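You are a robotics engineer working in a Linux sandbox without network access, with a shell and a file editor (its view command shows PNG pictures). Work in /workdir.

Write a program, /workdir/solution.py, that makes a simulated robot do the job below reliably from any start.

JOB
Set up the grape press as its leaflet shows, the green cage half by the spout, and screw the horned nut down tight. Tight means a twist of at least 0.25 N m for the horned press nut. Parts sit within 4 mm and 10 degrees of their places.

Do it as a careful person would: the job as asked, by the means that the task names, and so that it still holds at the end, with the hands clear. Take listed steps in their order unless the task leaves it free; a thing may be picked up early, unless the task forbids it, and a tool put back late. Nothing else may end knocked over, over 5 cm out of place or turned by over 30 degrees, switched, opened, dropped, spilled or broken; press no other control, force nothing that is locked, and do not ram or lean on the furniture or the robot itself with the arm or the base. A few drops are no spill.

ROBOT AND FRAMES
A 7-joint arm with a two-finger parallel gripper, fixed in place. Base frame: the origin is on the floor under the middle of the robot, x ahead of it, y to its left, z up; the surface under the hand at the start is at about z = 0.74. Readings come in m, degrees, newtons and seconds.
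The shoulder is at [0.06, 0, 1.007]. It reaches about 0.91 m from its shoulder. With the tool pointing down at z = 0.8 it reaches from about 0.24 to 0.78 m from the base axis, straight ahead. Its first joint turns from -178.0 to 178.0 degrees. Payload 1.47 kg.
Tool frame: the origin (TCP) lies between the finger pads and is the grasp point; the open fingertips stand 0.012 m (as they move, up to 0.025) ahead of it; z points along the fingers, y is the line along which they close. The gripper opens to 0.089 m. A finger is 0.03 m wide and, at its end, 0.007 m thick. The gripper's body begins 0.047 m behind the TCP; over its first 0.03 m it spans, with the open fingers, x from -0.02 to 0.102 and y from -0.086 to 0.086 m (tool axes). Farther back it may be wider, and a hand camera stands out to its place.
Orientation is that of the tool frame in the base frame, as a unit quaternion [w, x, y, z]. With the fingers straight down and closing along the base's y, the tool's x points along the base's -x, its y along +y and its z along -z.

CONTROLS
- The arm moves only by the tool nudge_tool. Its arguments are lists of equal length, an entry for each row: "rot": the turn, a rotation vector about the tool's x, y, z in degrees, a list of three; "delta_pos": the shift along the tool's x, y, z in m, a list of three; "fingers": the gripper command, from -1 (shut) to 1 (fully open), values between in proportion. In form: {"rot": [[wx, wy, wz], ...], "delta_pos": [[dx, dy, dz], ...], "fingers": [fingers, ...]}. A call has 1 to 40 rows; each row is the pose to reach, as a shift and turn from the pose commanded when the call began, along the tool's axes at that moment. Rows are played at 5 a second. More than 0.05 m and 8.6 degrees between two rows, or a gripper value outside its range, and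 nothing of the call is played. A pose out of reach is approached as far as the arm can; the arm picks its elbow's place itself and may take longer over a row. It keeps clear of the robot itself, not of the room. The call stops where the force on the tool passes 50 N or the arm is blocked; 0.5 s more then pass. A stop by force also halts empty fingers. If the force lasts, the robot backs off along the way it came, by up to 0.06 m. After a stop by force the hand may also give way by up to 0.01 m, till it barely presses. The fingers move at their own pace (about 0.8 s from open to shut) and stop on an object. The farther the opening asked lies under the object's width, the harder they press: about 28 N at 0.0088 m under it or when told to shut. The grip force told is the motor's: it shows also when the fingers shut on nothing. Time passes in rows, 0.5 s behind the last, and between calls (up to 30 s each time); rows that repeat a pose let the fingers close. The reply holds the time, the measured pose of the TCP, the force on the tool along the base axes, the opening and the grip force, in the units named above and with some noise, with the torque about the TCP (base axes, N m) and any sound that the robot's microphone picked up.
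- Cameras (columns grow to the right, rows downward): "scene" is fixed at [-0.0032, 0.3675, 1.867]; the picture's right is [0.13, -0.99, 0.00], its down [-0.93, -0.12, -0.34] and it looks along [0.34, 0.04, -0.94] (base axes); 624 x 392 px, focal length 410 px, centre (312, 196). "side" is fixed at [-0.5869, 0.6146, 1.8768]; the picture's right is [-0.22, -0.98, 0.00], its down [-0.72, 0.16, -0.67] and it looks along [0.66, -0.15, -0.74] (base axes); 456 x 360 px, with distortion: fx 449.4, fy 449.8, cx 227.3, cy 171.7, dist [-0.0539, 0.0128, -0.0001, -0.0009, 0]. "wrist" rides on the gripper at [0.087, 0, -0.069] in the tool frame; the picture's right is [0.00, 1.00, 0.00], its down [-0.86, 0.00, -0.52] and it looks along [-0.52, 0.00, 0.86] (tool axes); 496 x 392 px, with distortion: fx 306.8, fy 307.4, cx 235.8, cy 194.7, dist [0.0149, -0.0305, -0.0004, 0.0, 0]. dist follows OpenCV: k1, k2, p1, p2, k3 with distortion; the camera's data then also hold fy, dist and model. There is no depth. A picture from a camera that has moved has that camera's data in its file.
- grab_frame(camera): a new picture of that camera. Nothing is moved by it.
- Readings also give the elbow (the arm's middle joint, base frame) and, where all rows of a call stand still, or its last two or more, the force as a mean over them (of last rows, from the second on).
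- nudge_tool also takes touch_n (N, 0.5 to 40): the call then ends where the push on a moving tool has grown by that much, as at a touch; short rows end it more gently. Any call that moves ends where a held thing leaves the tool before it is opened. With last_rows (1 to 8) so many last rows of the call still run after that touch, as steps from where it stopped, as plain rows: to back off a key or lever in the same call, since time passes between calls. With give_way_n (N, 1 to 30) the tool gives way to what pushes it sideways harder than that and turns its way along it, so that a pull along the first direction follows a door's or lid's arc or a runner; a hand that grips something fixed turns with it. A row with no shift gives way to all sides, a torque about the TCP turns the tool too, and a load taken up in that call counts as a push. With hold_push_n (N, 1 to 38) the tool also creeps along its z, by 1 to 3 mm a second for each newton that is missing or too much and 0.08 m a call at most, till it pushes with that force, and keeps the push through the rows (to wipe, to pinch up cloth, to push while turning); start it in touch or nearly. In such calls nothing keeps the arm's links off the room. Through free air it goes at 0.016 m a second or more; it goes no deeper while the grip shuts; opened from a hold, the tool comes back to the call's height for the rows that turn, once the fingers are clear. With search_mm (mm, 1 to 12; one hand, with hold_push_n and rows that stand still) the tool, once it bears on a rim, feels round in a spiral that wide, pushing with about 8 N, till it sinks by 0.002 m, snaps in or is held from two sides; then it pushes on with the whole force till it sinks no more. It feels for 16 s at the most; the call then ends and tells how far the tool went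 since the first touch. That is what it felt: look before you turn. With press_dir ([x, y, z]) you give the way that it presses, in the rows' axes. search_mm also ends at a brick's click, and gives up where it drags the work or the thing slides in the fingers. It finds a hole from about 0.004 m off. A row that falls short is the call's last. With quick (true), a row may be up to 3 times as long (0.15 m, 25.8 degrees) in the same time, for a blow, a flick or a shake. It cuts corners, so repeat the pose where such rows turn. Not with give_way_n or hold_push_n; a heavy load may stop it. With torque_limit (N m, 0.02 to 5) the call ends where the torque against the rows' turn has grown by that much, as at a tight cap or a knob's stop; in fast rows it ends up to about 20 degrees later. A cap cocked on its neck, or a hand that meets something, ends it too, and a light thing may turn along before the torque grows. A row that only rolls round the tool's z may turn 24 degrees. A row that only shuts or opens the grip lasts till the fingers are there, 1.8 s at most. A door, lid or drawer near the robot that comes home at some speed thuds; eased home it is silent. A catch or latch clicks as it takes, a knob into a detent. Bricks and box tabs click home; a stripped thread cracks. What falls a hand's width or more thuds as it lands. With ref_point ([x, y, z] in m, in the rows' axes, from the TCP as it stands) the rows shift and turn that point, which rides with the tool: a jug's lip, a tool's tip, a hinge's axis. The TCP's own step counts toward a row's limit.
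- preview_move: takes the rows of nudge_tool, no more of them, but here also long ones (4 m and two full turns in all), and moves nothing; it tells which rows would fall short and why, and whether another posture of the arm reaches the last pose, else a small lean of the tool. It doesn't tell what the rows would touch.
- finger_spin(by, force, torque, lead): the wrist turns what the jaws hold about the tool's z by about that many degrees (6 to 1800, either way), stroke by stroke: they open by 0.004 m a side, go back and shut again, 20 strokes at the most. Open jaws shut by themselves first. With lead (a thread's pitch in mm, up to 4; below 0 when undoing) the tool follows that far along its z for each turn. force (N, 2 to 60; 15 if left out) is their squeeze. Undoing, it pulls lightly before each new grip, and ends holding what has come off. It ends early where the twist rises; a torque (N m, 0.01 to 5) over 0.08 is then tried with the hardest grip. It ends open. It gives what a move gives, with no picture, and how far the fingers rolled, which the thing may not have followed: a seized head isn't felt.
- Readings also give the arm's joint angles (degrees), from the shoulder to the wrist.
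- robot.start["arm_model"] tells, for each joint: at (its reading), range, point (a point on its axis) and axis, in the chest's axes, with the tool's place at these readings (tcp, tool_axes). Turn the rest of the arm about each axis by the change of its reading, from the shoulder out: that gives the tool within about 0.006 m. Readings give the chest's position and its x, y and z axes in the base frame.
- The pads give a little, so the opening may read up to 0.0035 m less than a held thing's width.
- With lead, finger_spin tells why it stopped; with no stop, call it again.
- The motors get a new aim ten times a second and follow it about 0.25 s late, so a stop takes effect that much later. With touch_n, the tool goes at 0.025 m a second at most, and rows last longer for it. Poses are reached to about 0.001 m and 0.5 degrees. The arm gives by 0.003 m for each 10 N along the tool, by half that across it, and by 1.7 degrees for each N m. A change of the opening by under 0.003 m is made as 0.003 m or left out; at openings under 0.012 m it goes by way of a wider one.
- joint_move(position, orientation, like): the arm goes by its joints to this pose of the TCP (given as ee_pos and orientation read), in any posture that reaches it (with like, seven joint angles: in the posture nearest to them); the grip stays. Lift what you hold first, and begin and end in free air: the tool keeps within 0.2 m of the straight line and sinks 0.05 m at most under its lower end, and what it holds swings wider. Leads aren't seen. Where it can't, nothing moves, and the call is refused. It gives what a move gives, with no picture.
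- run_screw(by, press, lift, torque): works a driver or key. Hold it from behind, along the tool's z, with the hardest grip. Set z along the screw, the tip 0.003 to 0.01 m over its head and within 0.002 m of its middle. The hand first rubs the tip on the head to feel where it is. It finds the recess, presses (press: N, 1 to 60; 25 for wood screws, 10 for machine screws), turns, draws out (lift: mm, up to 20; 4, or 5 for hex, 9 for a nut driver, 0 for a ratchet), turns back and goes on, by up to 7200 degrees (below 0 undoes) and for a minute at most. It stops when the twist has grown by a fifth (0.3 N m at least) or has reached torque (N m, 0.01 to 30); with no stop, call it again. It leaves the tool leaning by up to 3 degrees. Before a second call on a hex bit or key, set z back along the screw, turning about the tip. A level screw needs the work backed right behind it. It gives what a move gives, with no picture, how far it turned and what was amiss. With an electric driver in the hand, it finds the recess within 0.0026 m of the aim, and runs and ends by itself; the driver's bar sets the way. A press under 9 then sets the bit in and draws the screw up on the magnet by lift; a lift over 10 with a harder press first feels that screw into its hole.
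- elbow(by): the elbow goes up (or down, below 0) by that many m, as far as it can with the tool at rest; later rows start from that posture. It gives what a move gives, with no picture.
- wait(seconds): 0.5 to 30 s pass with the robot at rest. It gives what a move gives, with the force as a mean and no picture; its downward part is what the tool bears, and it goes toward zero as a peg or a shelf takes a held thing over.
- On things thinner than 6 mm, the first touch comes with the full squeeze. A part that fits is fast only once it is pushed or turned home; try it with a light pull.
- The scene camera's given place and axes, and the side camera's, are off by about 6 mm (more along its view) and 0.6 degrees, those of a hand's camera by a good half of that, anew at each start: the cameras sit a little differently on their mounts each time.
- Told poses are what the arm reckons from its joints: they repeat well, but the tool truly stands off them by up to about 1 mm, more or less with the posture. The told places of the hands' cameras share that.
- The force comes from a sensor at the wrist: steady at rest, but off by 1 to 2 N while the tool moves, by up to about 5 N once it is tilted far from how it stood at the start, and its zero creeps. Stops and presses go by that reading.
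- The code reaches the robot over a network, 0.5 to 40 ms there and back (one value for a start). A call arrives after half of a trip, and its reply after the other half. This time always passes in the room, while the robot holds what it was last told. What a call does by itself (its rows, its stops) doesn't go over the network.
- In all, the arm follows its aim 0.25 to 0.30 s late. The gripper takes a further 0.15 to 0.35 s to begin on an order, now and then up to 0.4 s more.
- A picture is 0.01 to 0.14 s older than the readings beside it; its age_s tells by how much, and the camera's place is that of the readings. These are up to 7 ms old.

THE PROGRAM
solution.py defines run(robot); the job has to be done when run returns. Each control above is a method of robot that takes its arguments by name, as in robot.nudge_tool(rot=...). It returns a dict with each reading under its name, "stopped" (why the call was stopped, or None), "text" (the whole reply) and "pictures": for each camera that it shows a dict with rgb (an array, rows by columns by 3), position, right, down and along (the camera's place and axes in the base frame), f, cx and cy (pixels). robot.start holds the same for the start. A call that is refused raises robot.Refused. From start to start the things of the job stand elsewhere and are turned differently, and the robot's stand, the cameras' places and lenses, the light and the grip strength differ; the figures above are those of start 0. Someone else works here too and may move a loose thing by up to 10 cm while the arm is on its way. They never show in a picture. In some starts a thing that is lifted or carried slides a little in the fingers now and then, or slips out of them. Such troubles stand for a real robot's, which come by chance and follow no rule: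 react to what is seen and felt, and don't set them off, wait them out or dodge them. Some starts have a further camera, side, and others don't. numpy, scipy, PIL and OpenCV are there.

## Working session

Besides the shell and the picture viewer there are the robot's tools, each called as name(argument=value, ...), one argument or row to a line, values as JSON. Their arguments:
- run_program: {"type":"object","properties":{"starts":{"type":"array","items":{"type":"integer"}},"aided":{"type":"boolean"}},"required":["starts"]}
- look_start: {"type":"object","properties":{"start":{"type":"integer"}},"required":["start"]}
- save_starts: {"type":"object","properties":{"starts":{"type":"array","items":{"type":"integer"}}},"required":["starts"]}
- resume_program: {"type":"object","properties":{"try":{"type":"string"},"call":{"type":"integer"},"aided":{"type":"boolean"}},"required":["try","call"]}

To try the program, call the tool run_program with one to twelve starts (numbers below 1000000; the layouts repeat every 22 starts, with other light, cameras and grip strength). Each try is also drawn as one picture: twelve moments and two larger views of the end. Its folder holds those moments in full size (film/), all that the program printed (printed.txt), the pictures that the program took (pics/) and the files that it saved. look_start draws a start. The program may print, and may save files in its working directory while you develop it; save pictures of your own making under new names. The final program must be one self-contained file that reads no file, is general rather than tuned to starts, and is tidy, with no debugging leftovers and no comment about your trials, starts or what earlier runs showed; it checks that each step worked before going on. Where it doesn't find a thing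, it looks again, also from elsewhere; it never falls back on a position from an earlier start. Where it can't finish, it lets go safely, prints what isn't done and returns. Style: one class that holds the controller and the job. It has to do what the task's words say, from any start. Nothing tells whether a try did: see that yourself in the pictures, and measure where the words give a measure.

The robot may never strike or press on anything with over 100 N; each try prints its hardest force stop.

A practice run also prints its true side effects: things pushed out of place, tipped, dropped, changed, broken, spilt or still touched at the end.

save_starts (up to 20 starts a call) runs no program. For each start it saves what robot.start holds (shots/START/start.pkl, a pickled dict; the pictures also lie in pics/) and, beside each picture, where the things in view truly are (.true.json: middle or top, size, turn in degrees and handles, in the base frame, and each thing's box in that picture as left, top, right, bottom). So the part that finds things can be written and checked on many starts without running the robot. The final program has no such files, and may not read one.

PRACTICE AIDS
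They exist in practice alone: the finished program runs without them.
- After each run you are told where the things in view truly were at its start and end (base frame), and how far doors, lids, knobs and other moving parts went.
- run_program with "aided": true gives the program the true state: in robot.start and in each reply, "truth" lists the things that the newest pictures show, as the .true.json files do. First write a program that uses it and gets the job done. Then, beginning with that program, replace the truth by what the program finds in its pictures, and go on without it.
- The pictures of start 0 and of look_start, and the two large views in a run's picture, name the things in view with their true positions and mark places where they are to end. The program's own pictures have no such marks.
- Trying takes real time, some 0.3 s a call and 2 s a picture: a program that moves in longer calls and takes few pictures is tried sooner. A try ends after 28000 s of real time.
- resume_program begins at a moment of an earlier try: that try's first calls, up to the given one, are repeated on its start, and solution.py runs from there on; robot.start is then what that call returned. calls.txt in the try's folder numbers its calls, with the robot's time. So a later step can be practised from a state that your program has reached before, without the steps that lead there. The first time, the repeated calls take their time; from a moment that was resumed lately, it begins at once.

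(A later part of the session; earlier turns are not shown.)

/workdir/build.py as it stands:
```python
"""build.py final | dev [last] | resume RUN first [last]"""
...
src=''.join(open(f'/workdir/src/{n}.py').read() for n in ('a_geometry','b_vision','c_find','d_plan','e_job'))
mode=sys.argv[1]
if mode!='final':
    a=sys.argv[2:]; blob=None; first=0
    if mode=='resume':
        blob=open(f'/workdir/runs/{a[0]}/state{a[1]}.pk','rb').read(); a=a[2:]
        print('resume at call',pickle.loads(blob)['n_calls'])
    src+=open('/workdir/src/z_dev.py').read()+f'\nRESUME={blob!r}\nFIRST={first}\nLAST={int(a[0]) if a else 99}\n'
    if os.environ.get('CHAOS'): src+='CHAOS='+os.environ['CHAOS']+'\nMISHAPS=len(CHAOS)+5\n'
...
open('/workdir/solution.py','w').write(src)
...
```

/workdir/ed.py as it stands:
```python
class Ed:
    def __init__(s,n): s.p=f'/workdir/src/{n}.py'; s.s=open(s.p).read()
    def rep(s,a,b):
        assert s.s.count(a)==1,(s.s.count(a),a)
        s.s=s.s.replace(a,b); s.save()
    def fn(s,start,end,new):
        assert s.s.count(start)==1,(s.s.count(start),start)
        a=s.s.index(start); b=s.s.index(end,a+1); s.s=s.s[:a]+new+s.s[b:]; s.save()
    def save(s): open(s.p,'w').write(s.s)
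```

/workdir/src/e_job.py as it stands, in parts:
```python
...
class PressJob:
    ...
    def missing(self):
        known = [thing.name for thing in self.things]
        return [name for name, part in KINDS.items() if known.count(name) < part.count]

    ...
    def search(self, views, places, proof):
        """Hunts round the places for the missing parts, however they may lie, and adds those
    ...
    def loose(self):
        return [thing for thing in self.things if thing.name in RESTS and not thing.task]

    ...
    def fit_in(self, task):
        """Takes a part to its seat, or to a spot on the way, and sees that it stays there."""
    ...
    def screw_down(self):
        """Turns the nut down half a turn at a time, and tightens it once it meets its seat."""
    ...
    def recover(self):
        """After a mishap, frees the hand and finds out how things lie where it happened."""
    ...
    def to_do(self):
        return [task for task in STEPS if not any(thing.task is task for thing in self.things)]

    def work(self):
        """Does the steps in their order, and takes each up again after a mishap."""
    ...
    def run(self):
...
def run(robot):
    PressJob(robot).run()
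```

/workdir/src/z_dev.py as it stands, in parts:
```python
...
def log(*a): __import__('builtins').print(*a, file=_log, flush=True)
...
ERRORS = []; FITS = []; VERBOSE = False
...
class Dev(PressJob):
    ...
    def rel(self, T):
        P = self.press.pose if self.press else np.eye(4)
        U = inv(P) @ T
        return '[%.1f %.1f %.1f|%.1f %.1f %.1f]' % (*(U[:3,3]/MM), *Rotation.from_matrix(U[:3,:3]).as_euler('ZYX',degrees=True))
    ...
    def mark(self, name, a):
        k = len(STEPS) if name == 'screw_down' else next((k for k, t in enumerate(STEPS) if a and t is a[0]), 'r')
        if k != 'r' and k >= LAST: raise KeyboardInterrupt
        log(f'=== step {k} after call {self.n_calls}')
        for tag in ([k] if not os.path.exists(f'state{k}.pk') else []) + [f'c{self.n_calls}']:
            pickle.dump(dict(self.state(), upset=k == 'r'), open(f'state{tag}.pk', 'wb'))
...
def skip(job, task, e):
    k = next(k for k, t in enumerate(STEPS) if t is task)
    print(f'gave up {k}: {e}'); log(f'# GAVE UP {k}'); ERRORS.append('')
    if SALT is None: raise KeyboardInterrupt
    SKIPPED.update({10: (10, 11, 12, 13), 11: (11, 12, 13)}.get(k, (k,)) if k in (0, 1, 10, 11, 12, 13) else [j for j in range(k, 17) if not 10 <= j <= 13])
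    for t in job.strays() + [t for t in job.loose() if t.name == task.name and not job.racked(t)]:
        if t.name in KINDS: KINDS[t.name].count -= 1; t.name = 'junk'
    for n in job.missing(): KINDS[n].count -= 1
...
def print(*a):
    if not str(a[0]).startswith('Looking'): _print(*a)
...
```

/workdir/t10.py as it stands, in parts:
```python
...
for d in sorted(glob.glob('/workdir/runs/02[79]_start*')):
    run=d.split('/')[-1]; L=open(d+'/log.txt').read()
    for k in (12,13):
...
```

```bash
cd /workdir && python3 - <<'E'
from ed import Ed
e=Ed('e_job')
e.rep("MISHAPS = 8    # so many are made good before the job is given up\n","TRIES = 10      # so often a step is taken up before the job is given up\n")
e.rep("[self.focus, *places], 0.45)","[self.focus, *places], 0.4)")
e.fn('    def work(','    def run(','''    def work(self):
        """Does the steps in their order, and takes each up again after a mishap."""
        tries, upset = Counter(), False
        while not self.tight:
            left = len(self.to_do())
            tries[left] += 1
            if tries[left] > TRIES:
                raise RuntimeError("a step has failed too often")
            try:
                if upset:
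                    self.recover()
                upset = False
                if self.to_do():
                    self.fit_in(self.to_do()[0])
                else:
                    self.screw_down()
            except RuntimeError as error:
                upset = True
                print(f"Looking again: {error}.")

''')
Ed('a_geometry').rep("from functools import","from collections import Counter\nfrom functools import")
d=Ed('z_dev')
d.rep("log(f'# hunt {name}","log(f'  hunt {name}")
d.rep("    recover=lambda s, a, r: log('# recovered, missing', s.missing()),\n","    recover=lambda s, a, r: log('# now', *[f'{t.name}{s.rel(t.pose)}' for t in s.loose() if not any(abs(t.pose - p).max() < .03 and norm((t.pose - p)[:3, 3]) < .006 for p in BEFORE)], 'todo', len(PressJob.to_do(s)), *s.missing()),\n")
d.rep("        if name in ('fit_in', 'screw_down', 'recover'): self.mark(name, a)\n","""        if name in ('fit_in', 'screw_down', 'recover'): self.mark(name, a)
        if name == 'recover': BEFORE[:] = [t.pose for t in self.loose()]
        if name == 'fit_in':
            COUNT[id(a[0])] += 1
            if COUNT[id(a[0])] > 8: skip(self, a[0], 'too many tries'); return
""")
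d.rep("ERRORS = [];","BEFORE = []; COUNT = Counter(); ERRORS = [];")
E
cat > sm.py <<'E'
"""sm.py RUNNUMBER: compact summary"""
import sys,glob,re
for d in sorted(glob.glob(f'/workdir/runs/{sys.argv[1]}_start*'),key=lambda d:int(d.split('start')[-1])):
    L=open(d+'/log.txt').read().split('\n'); step='-'; out=[]; last=0; err=''; pic=0; at=0; shown=None; catch=0
    def put(s):
        global shown
        if shown!=step: out.append(f'\n  s{step}'); shown=step
        out.append(s)
    for l in L:
        if l.startswith('=== step') and l.split()[2] not in('r','end'): step=l.split()[2]; last=0; at=l.split()[-1]
        if l.startswith('> grasp'): last=0; catch=0
        if l.startswith('  pic'): pic=l.split()[1]
        if re.search('touch_n=[568] STOP',l):
            catch+=1
            if catch in(1,4,10): put(f'catch{catch}')
        m=re.search(r'inhand \[(.*?)\]',l)
        if m:
            v=[float(x) for x in m.group(1).split()]
            n=sum(x*x for x in v[:3])**.5
            if abs(n-last)>3.5 or max(map(abs,v[3:]))>5 and not last: put(f'slide{n:.0f}/{max(map(abs,v[3:])):.0f}')
            last=n
        if l.startswith('! ') and l.split(': ',1)[1]!=err:
            err=l.split(': ',1)[1]
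            if 'dropped' not in err: put(f'@{at} p{pic} '+l[2:80].replace('the ',''))
        if l.startswith('> fit_in'): err=''
        if l.startswith('# '): put(f'@{at} '*('DROP' in l)+re.sub(r'(\d)\.\d\b',r'\1',l[2:150]).replace('-0 ','0 ').replace(' 0 0]',']').replace(' 0 -0]',']')+';')
        if l.startswith('  missing') and '[]' not in l: put(l.strip())
        if l.startswith('  plan') and 'cost -1' in l: put('staged:'+l.split()[1])
    print(d.split('/')[-1],'last step',step,*out)
E
SALT=3 python3 build.py dev
```

```text
built dev 2005
```

run_program(
  starts=[16,17,18,19],
)

```text
start 16: the program ran to its end; ended at 2139 s after 1041 calls; force stops 0; side effects: none; picture: runs/033_start16/film.png
truly, at the start (base frame, m): black-banded cage half middle [0.22, 0.699, 0.781], turned -43.0 degrees; green-banded cage half middle [0.162, 0.581, 0.781], turned -40.0 degrees; half-moon board middle [0.555, 0.369, 0.756], turned -53.0 degrees; half-moon board middle [0.734, 0.228, 0.756], turned -54.0 degrees; press block middle [0.329, 0.312, 0.752], turned 35.0 degrees; press block middle [0.483, 0.269, 0.752], turned 44.0 degrees; press block middle [0.516, 0.231, 0.752], turned 52.0 degrees; press block middle [0.637, 0.304, 0.752], turned 40.0 degrees; press block middle [0.623, 0.183, 0.752], turned 32.0 degrees; press block middle [0.566, 0.02, 0.752], turned 20.0 degrees; spindle sleeve middle [0.362, 0.233, 0.77], turned -15.0 degrees; red pressure plate middle [0.081, 0.481, 0.75], turned -54.0 degrees; brass thrust ring middle [0.172, 0.387, 0.744], turned -71.0 degrees; cage pin middle [0.428, 0.144, 0.779], turned -45.0 degrees; cage pin middle [0.459, 0.114, 0.779], turned -45.0 degrees; brass spout strainer middle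 [0.495, 0.078, 0.775], turned 45.0 degrees
truly, at the end (base frame, m): black-banded cage half middle [0.402, 0.471, 0.817], turned 135.0 degrees; green-banded cage half middle [0.348, 0.42, 0.817], turned -45.0 degrees; half-moon board middle [0.4, 0.47, 0.792], turned -45.0 degrees; half-moon board middle [0.35, 0.421, 0.792], turned 135.0 degrees; press block middle [0.356, 0.466, 0.802], turned -131.0 degrees; press block middle [0.397, 0.426, 0.802], turned -139.0 degrees; press block middle [0.393, 0.466, 0.826], turned 135.0 degrees; press block middle [0.354, 0.428, 0.826], turned -45.0 degrees; press block middle [0.356, 0.464, 0.85], turned -135.0 degrees; press block middle [0.394, 0.426, 0.85], turned 45.0 degrees; spindle sleeve middle [0.375, 0.446, 0.806], turned 49.0 degrees; red pressure plate middle [0.376, 0.446, 0.872], turned 135.0 degrees; brass thrust ring middle [0.376, 0.446, 0.886], turned 107.0 degrees; cage pin middle [0.448, 0.353, 0.746], turned 140.0 degrees; cage pin middle [0.443, 0.377, 0.833], turned 135.0 degrees; brass spout strainer middle [0.291, 0.361, 0.795], turned -45.0 degrees
gave up 13: the second pin was not found

start 17: the program ran to its end; ended at 2485 s after 1237 calls; force stops 0; side effects: none; picture: runs/033_start17/film.png
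truly, at the start (base frame, m): black-banded cage half middle [0.275, 0.651, 0.781], turned -44.0 degrees; green-banded cage half middle [0.127, 0.605, 0.781], turned -39.0 degrees; half-moon board middle [0.551, 0.384, 0.756], turned -37.0 degrees; half-moon board middle [0.773, 0.315, 0.756], turned -35.0 degrees; press block middle [0.419, 0.254, 0.752], turned 45.0 degrees; press block middle [0.483, 0.25, 0.752], turned 43.0 degrees; press block middle [0.506, 0.209, 0.752], turned 46.0 degrees; press block middle [0.559, 0.174, 0.752], turned 56.0 degrees; press block middle [0.66, 0.193, 0.752], turned 35.0 degrees; press block middle [0.712, 0.17, 0.752], turned 39.0 degrees; spindle sleeve middle [0.301, 0.265, 0.77], turned -29.0 degrees; red pressure plate middle [0.081, 0.479, 0.75], turned -27.0 degrees; brass thrust ring middle [0.2, 0.327, 0.744], turned -48.0 degrees; cage pin middle [0.428, 0.144, 0.779], turned -45.0 degrees; cage pin middle [0.459, 0.114, 0.779], turned -45.0 degrees; brass spout strainer middle [0.495, 0.078, 0.775], turned 45.0 degrees
truly, at the end (base frame, m): black-banded cage half middle [0.402, 0.474, 0.817], turned 136.0 degrees; green-banded cage half middle [0.176, 0.406, 0.785], turned -4.0 degrees; half-moon board middle [0.399, 0.471, 0.792], turned -45.0 degrees; half-moon board middle [0.351, 0.421, 0.792], turned 135.0 degrees; press block middle [0.396, 0.426, 0.802], turned -139.0 degrees; press block middle [0.355, 0.467, 0.802], turned -131.0 degrees; press block middle [0.394, 0.464, 0.826], turned 135.0 degrees; press block middle [0.355, 0.427, 0.826], turned 135.0 degrees; press block middle [0.361, 0.475, 0.85], turned -146.0 degrees; press block middle [0.395, 0.427, 0.85], turned 45.0 degrees; spindle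 sleeve middle [0.374, 0.445, 0.806], turned -167.0 degrees; red pressure plate middle [0.375, 0.446, 0.872], turned -45.0 degrees; brass thrust ring middle [0.375, 0.445, 0.886], turned -42.0 degrees; cage pin middle [0.428, 0.144, 0.779], turned -45.0 degrees; cage pin middle [0.459, 0.114, 0.779], turned -45.0 degrees; brass spout strainer middle [0.293, 0.362, 0.795], turned 135.0 degrees
gave up 11: the green did not go down to its seat

start 18: the program ran to its end; ended at 2520 s after 1240 calls; force stops 0; side effects: none; picture: runs/033_start18/film.png
truly, at the start (base frame, m): black-banded cage half middle [0.235, 0.694, 0.781], turned -54.0 degrees; green-banded cage half middle [0.172, 0.556, 0.781], turned -48.0 degrees; half-moon board middle [0.535, 0.398, 0.756], turned -61.0 degrees; half-moon board middle [0.7, 0.236, 0.756], turned -44.0 degrees; press block middle [0.359, 0.267, 0.752], turned 47.0 degrees; press block middle [0.485, 0.259, 0.752], turned 51.0 degrees; press block middle [0.508, 0.203, 0.752], turned 51.0 degrees; press block middle [0.576, 0.19, 0.752], turned 48.0 degrees; press block middle [0.58, 0.124, 0.752], turned 41.0 degrees; press block middle [0.581, 0.048, 0.752], turned 58.0 degrees; spindle sleeve middle [0.25, 0.247, 0.77], turned -50.0 degrees; red pressure plate middle [0.058, 0.469, 0.75], turned -42.0 degrees; brass thrust ring middle [0.135, 0.416, 0.744], turned -34.0 degrees; cage pin middle [0.428, 0.144, 0.779], turned -45.0 degrees; cage pin middle [0.459, 0.114, 0.779], turned -45.0 degrees; brass spout strainer middle [0.495, 0.078, 0.775], turned 45.0 degrees
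truly, at the end (base frame, m): black-banded cage half middle [0.401, 0.471, 0.817], turned 135.0 degrees; green-banded cage half middle [0.349, 0.419, 0.817], turned -45.0 degrees; half-moon board middle [0.4, 0.469, 0.792], turned -45.0 degrees; half-moon board middle [0.351, 0.42, 0.792], turned 135.0 degrees; press block middle [0.396, 0.425, 0.802], turned -140.0 degrees; press block middle [0.395, 0.464, 0.826], turned -45.0 degrees; press block middle [0.356, 0.466, 0.802], turned 48.0 degrees; press block middle [0.355, 0.427, 0.826], turned 135.0 degrees; press block middle [0.356, 0.465, 0.85], turned 45.0 degrees; press block middle [0.395, 0.426, 0.85], turned 45.0 degrees; spindle sleeve middle [0.375, 0.446, 0.806], turned 121.0 degrees; red pressure plate middle [0.374, 0.446, 0.872], turned -45.0 degrees; brass thrust ring middle [0.376, 0.446, 0.886], turned 173.0 degrees; cage pin middle [0.443, 0.378, 0.833], turned -180.0 degrees; cage pin middle [0.378, 0.304, 0.746], turned -173.0 degrees; brass spout strainer middle [0.496, 0.078, 0.775], turned 44.0 degrees
gave up 0: too many tries
gave up 13: no way was found to take the pin

start 19: the program ran to its end; ended at 2637 s after 1228 calls; force stops 0; side effects: none; picture: runs/033_start19/film.png
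truly, at the start (base frame, m): black-banded cage half middle [0.223, 0.734, 0.781], turned -36.0 degrees; green-banded cage half middle [0.126, 0.627, 0.781], turned -43.0 degrees; half-moon board middle [0.53, 0.39, 0.756], turned -42.0 degrees; half-moon board middle [0.754, 0.277, 0.756], turned -43.0 degrees; press block middle [0.429, 0.297, 0.752], turned 40.0 degrees; press block middle [0.495, 0.27, 0.752], turned 57.0 degrees; press block middle [0.55, 0.242, 0.752], turned 37.0 degrees; press block middle [0.549, 0.163, 0.752], turned 40.0 degrees; press block middle [0.627, 0.176, 0.752], turned 45.0 degrees; press block middle [0.686, 0.106, 0.752], turned 79.0 degrees; spindle sleeve middle [0.349, 0.233, 0.77], turned -11.0 degrees; red pressure plate middle [0.128, 0.487, 0.75], turned -46.0 degrees; brass thrust ring middle [0.22, 0.41, 0.744], turned -49.0 degrees; cage pin middle [0.428, 0.144, 0.779], turned -45.0 degrees; cage pin middle [0.459, 0.114, 0.779], turned -45.0 degrees; brass spout strainer middle [0.495, 0.078, 0.775], turned 45.0 degrees
truly, at the end (base frame, m): black-banded cage half middle [0.401, 0.472, 0.817], turned 135.0 degrees; green-banded cage half middle [0.156, 0.325, 0.785], turned -102.0 degrees; half-moon board middle [0.399, 0.471, 0.793], turned -45.0 degrees; half-moon board middle [0.351, 0.421, 0.793], turned 134.0 degrees; press block middle [0.396, 0.426, 0.802], turned -139.0 degrees; press block middle [0.354, 0.465, 0.802], turned -139.0 degrees; press block middle [0.393, 0.465, 0.826], turned 135.0 degrees; press block middle [0.355, 0.428, 0.826], turned 135.0 degrees; press block middle [0.355, 0.465, 0.85], turned 45.0 degrees; press block middle [0.395, 0.427, 0.85], turned 45.0 degrees; spindle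 sleeve middle [0.375, 0.446, 0.806], turned -87.0 degrees; red pressure plate middle [0.141, 0.509, 0.75], turned 16.0 degrees; brass thrust ring middle [0.22, 0.411, 0.744], turned -50.0 degrees; cage pin middle [0.428, 0.144, 0.779], turned -45.0 degrees; cage pin middle [0.459, 0.112, 0.778], turned -48.0 degrees; brass spout strainer middle [0.292, 0.363, 0.795], turned -45.0 degrees
gave up 11: too many tries
gave up 14: too many tries
```

```bash
cd /workdir; python3 sm.py 033
```

```text
033_start16 last step 16 
  s0 @42 DROP strainer [163 342 51|-85]; now strainer[155 343 32|-48 86 34] todo 17; staged:strainer 
  s1 @170 DROP sleeve [22 18 203|133]; now sleeve[74 12 48|177 89 -0] todo 16; staged:sleeve staged:sleeve @230 p52 fit_in: sleeve did not stay as it was put now todo 16; 
  s2 @308 p62 grasp: fingers closed to 0 mm on board now board[-109 143 0|171] todo 15; 
  s3 @369 DROP board [-36 343 76|-122 12 39]; now block[52 248 0|-168] board[-4 320 -0|-129 -29 -0] todo 14; 
  s10 @619 DROP black [-110 -295 21|7]; now black[-111 -294 0|12] todo 7; 
  s12 @711 DROP pin [35 127 22|27]; missing ['pin'] now todo 5 pin; 
  s13 @816 p157 plan: second pin was not found missing ['pin'] now todo 4 pin; @873 p175 plan: second pin was not found GAVE UP 13; now todo 4; 
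  s15 @919 DROP ring [45 -25 177|-75]; now ring[42 -23 122|5] todo 3; 
  s16 @980 DROP nut [137 -265 19|-144]; now nut[122 -239 0|-150] todo 2;
033_start17 last step 16 
  s1 @72 DROP sleeve [133 55 39|133]; now sleeve[107 108 12|-76 90 0] todo 16; staged:sleeve @146 p41 carry: sleeve slipped out of fingers now sleeve[114 123 12|-51 90 0] todo 16; staged:sleeve @220 p61 carry: sleeve slipped out of fingers now sleeve[151 76 12|128 90 0] todo 16; 
  s2 @283 DROP board [-31 90 72|-177]; now board[-84 75 0|152] todo 15; 
  s3 staged:board @346 DROP board [-117 268 44|54 17 -9]; now board[-109 266 0|58] todo 14; 
  s5 @443 p101 carry: block slipped out of fingers now block[60 321 0|-168] todo 12; 
  s6 slide14/4 
  s9 @595 DROP block [-5 47 119|179]; now block[-6 41 97|-179 0 -1] todo 8; 
  s10 @656 DROP black [-131 -180 29|42]; now black[-129 -182 12|47 7 4] todo 7; slide7/0 
  s11 @717 DROP green [92 -56 95|2]; now green[321 -77 0|160] todo 6; catch1 @791 p173 put: green did not go down to its seat now green[318 -77 0|159] todo 6; slide4/2 catch1 @850 p184 put: green did not go down to its seat now green[317 -78 0|159] todo 6; catch1 @909 p194 put: green did not go down to its seat now green[316 -76 0|160] todo 6; catch1 @965 p204 put: green did not go down to its seat GAVE UP 11; @965 DROP green [191 12 96|-79]; now todo 6; 
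  s14 catch1 @1009 p209 grasp: hand did not get to its place (stopped in row 6: force on t now todo 6; catch1 @1034 p214 grasp: hand did not get to its place (stopped in row 10: force on  now todo 6; catch1 @1059 p219 grasp: hand did not get to its place (stopped in row 8: force on t now todo 6; 
  s15 @1114 p230 lift: ring slipped out of fingers now ring[206 -39 0|114] todo 5; 
  s16 @1175 DROP nut [196 -387 18|-80]; now nut[198 -384 0|-81] todo 4;
033_start18 last step 16 
  s0 @42 DROP strainer [217 163 21|-39]; now strainer[209 147 1|-33 85 0] todo 17; staged:strainer @102 p27 carry: strainer slipped out of fingers now strainer[60 167 13|123 43 84] todo 17; staged:block staged:block @234 p55 plan: no way was found to take strainer now strainer[59 167 1|26 85 0] todo 17; staged:strainer GAVE UP 0; 
  s1 @310 DROP sleeve [229 71 22|147 0 3]; now block[183 79 0|-147] sleeve[223 68 12|-75 90 0] todo 17; 
  s2 @416 DROP board [-31 62 72|170]; now board[-29 59 45|-177 -7 -8] todo 16; 
  s7 @606 DROP block [92 284 44|-150]; now block[87 264 0|-145] todo 11; 
  s11 @762 DROP green [98 -153 30|-1]; now green[104 -134 -0|-7 -7 0] todo 7; 
  s13 @854 DROP pin [134 99 21|125]; missing ['pin'] now todo 5 pin; @928 p192 plan: second pin was not found now pin[-173 -140 3|-80 86 -0] todo 5; @985 p210 plan: no way was found to take pin now todo 5; @1000 p214 plan: no way was found to take pin GAVE UP 13; now todo 5; 
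  s14 @1015 DROP plate [117 -136 33|-10]; now plate[109 -132 0|172] todo 5; 
  s16 @1107 DROP nut [32 -72 149|-149]; now nut[29 -65 118|-152] todo 3; staged:nut slide4/0
033_start19 last step 14 
  s0 @42 DROP strainer [108 273 21|-72]; now strainer[105 272 1|-68 85 -0] todo 17; staged:strainer catch1 @73 p21 grasp: hand did not get to its place (stopped in row 12: force on  now todo 17; staged:strainer catch1 @98 p26 grasp: hand did not get to its place (stopped in row 12: force on  now todo 17; staged:strainer catch1 @123 p31 grasp: hand did not get to its place (stopped in row 12: force on  now todo 17; staged:strainer 
  s1 @242 DROP sleeve [102 83 39|114 -2 5]; now block[68 151 0|168] sleeve[46 121 12|-16 90 0] todo 16; staged:block 
  s3 @412 DROP board [-45 310 59|-130 14 29]; now board[-34 283 22|-148 17 8] todo 14; 
  s4 @477 p99 grasp: fingers closed to 0 mm on block now block[150 66 0|149] todo 13; 
  s10 @685 DROP black [-154 -270 30|28 4 3]; now black[-154 -258 0|25] todo 7; 
  s11 @749 DROP green [74 -53 96|0]; now green[185 -65 82|-31 90 0] todo 6; staged:green @823 p167 grasp: fingers closed to 0 mm on green now green[189 -54 82|-37 90 0] todo 6; staged:green @849 p172 grasp: green is not where it was now todo 6; staged:green @870 p178 grasp: green does not lie in fingers as it should now green[192 -48 82|-41 90 0] todo 6; staged:green @898 p184 grasp: green does not lie in fingers as it should now green[218 -35 82|-57 90 0] todo 6; staged:green @926 p188 grasp: arm did not get to its place (refused) now todo 6; staged:green @944 p192 grasp: arm did not get to its place (refused) now todo 6; staged:green @961 p196 grasp: arm did not get to its place (refused) now todo 6; GAVE UP 11; 
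  s14 @979 DROP plate [50 -105 119|-90]; now plate[-15 -224 20|-74 0 180] todo 6; staged:plate slide5/0 staged:plate staged:plate staged:plate slide5/0 staged:plate staged:plate staged:plate slide4/0 GAVE UP 14;
```

```bash
cd /workdir; grep "hunt pin" runs/033_start16/log.txt | head -3 | cut -c1-130; grep "hunt pin" runs/033_start18/log.txt | head -3 | cut -c1-130; grep "hunt green" runs/033_start17/log.txt | head -2 | cut -c1-130
```

```text
  hunt pin 0.20 (0.44; next 0.02) at [-21.0 115.3 0.4|1.2 84.3 0.0] pics 138 centre [ 35. 127.]
  hunt pin 0.19 (0.41; next 0.04) at [51.8 116.4 0.8|176.4 83.3 -0.0] pics 152 centre [ 35. 127.]
  hunt pin -0.10 (0.24; next -0.12) at [53.2 -317.7 0.9|-81.7 86.7 0.0] pics 152 centre [ 120. -330.]
  hunt pin 0.32 (0.43; next 0.01) at [126.2 126.0 3.9|-141.8 84.0 0.0] pics 178 centre [135.  99.]
  hunt pin 0.33 (0.43; next 0.04) at [125.9 125.9 3.8|-141.6 83.3 0.0] pics 192 centre [135.  99.]
  hunt pin -0.09 (0.25; next -0.11) at [58.6 -244.2 2.2|-100.1 86.9 -0.0] pics 192 centre [ 120. -330.]
  hunt green 0.63 (0.52; next 0.48) at [321.3 -77.2 0.3|160.8 -0.1 -0.1] pics 154 centre [129. -55.]
  hunt green 0.65 (0.53; next 0.48) at [321.3 -77.1 0.3|160.9 -0.1 -0.2] pics 168 centre [129. -55.]
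```

```bash
cd /workdir && ls && wc -l src/*.py && cat build.py
```

```text
D7.npy
ba.py
build.py
core.py
delta7.npy
dims.py
dims2.py
dims3.py
dims4.py
ed.py
exp.py
explore_hand.py
geo.py
hand.py
hb.py
leaf.py
lg.sh
lib_explore.py
m7.py
mos.py
off.py
pb.py
pics
runs
sheet.py
shots
sm.py
solution.py
src
src_bak1
src_bak2
src_bak3
st.py
start0
t1.py
t10.py
t11.py
t12.py
t13.py
t14.py
t15.py
t2.py
t3.py
t4.py
t5.py
t6.py
t7.py
t8.py
t9.py
v
x1.py
x2.py
x3.py
x4.py
x5.py
   396 src/a_geometry.py
   133 src/b_vision.py
   279 src/c_find.py
   135 src/d_plan.py
   858 src/e_job.py
    89 src/t_survey.py
   197 src/z_dev.py
  2087 total
"""build.py final | dev [last] | resume RUN first [last]"""
import sys,pickle,os
src=''.join(open(f'/workdir/src/{n}.py').read() for n in ('a_geometry','b_vision','c_find','d_plan','e_job'))
mode=sys.argv[1]
if mode!='final':
    a=sys.argv[2:]; blob=None; first=0
    if mode=='resume':
        blob=open(f'/workdir/runs/{a[0]}/state{a[1]}.pk','rb').read(); a=a[2:]
        print('resume at call',pickle.loads(blob)['n_calls'])
    src+=open('/workdir/src/z_dev.py').read()+f'\nRESUME={blob!r}\nFIRST={first}\nLAST={int(a[0]) if a else 99}\n'
    if os.environ.get('CHAOS'): src+='CHAOS='+os.environ['CHAOS']+'\nMISHAPS=len(CHAOS)+5\n'
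    if os.environ.get('SALT'): src+='SALT='+os.environ['SALT']+'\nMISHAPS=40\n'
open('/workdir/solution.py','w').write(src)
compile(src,'solution.py','exec'); print('built',mode,len(src.split('\n')))
```

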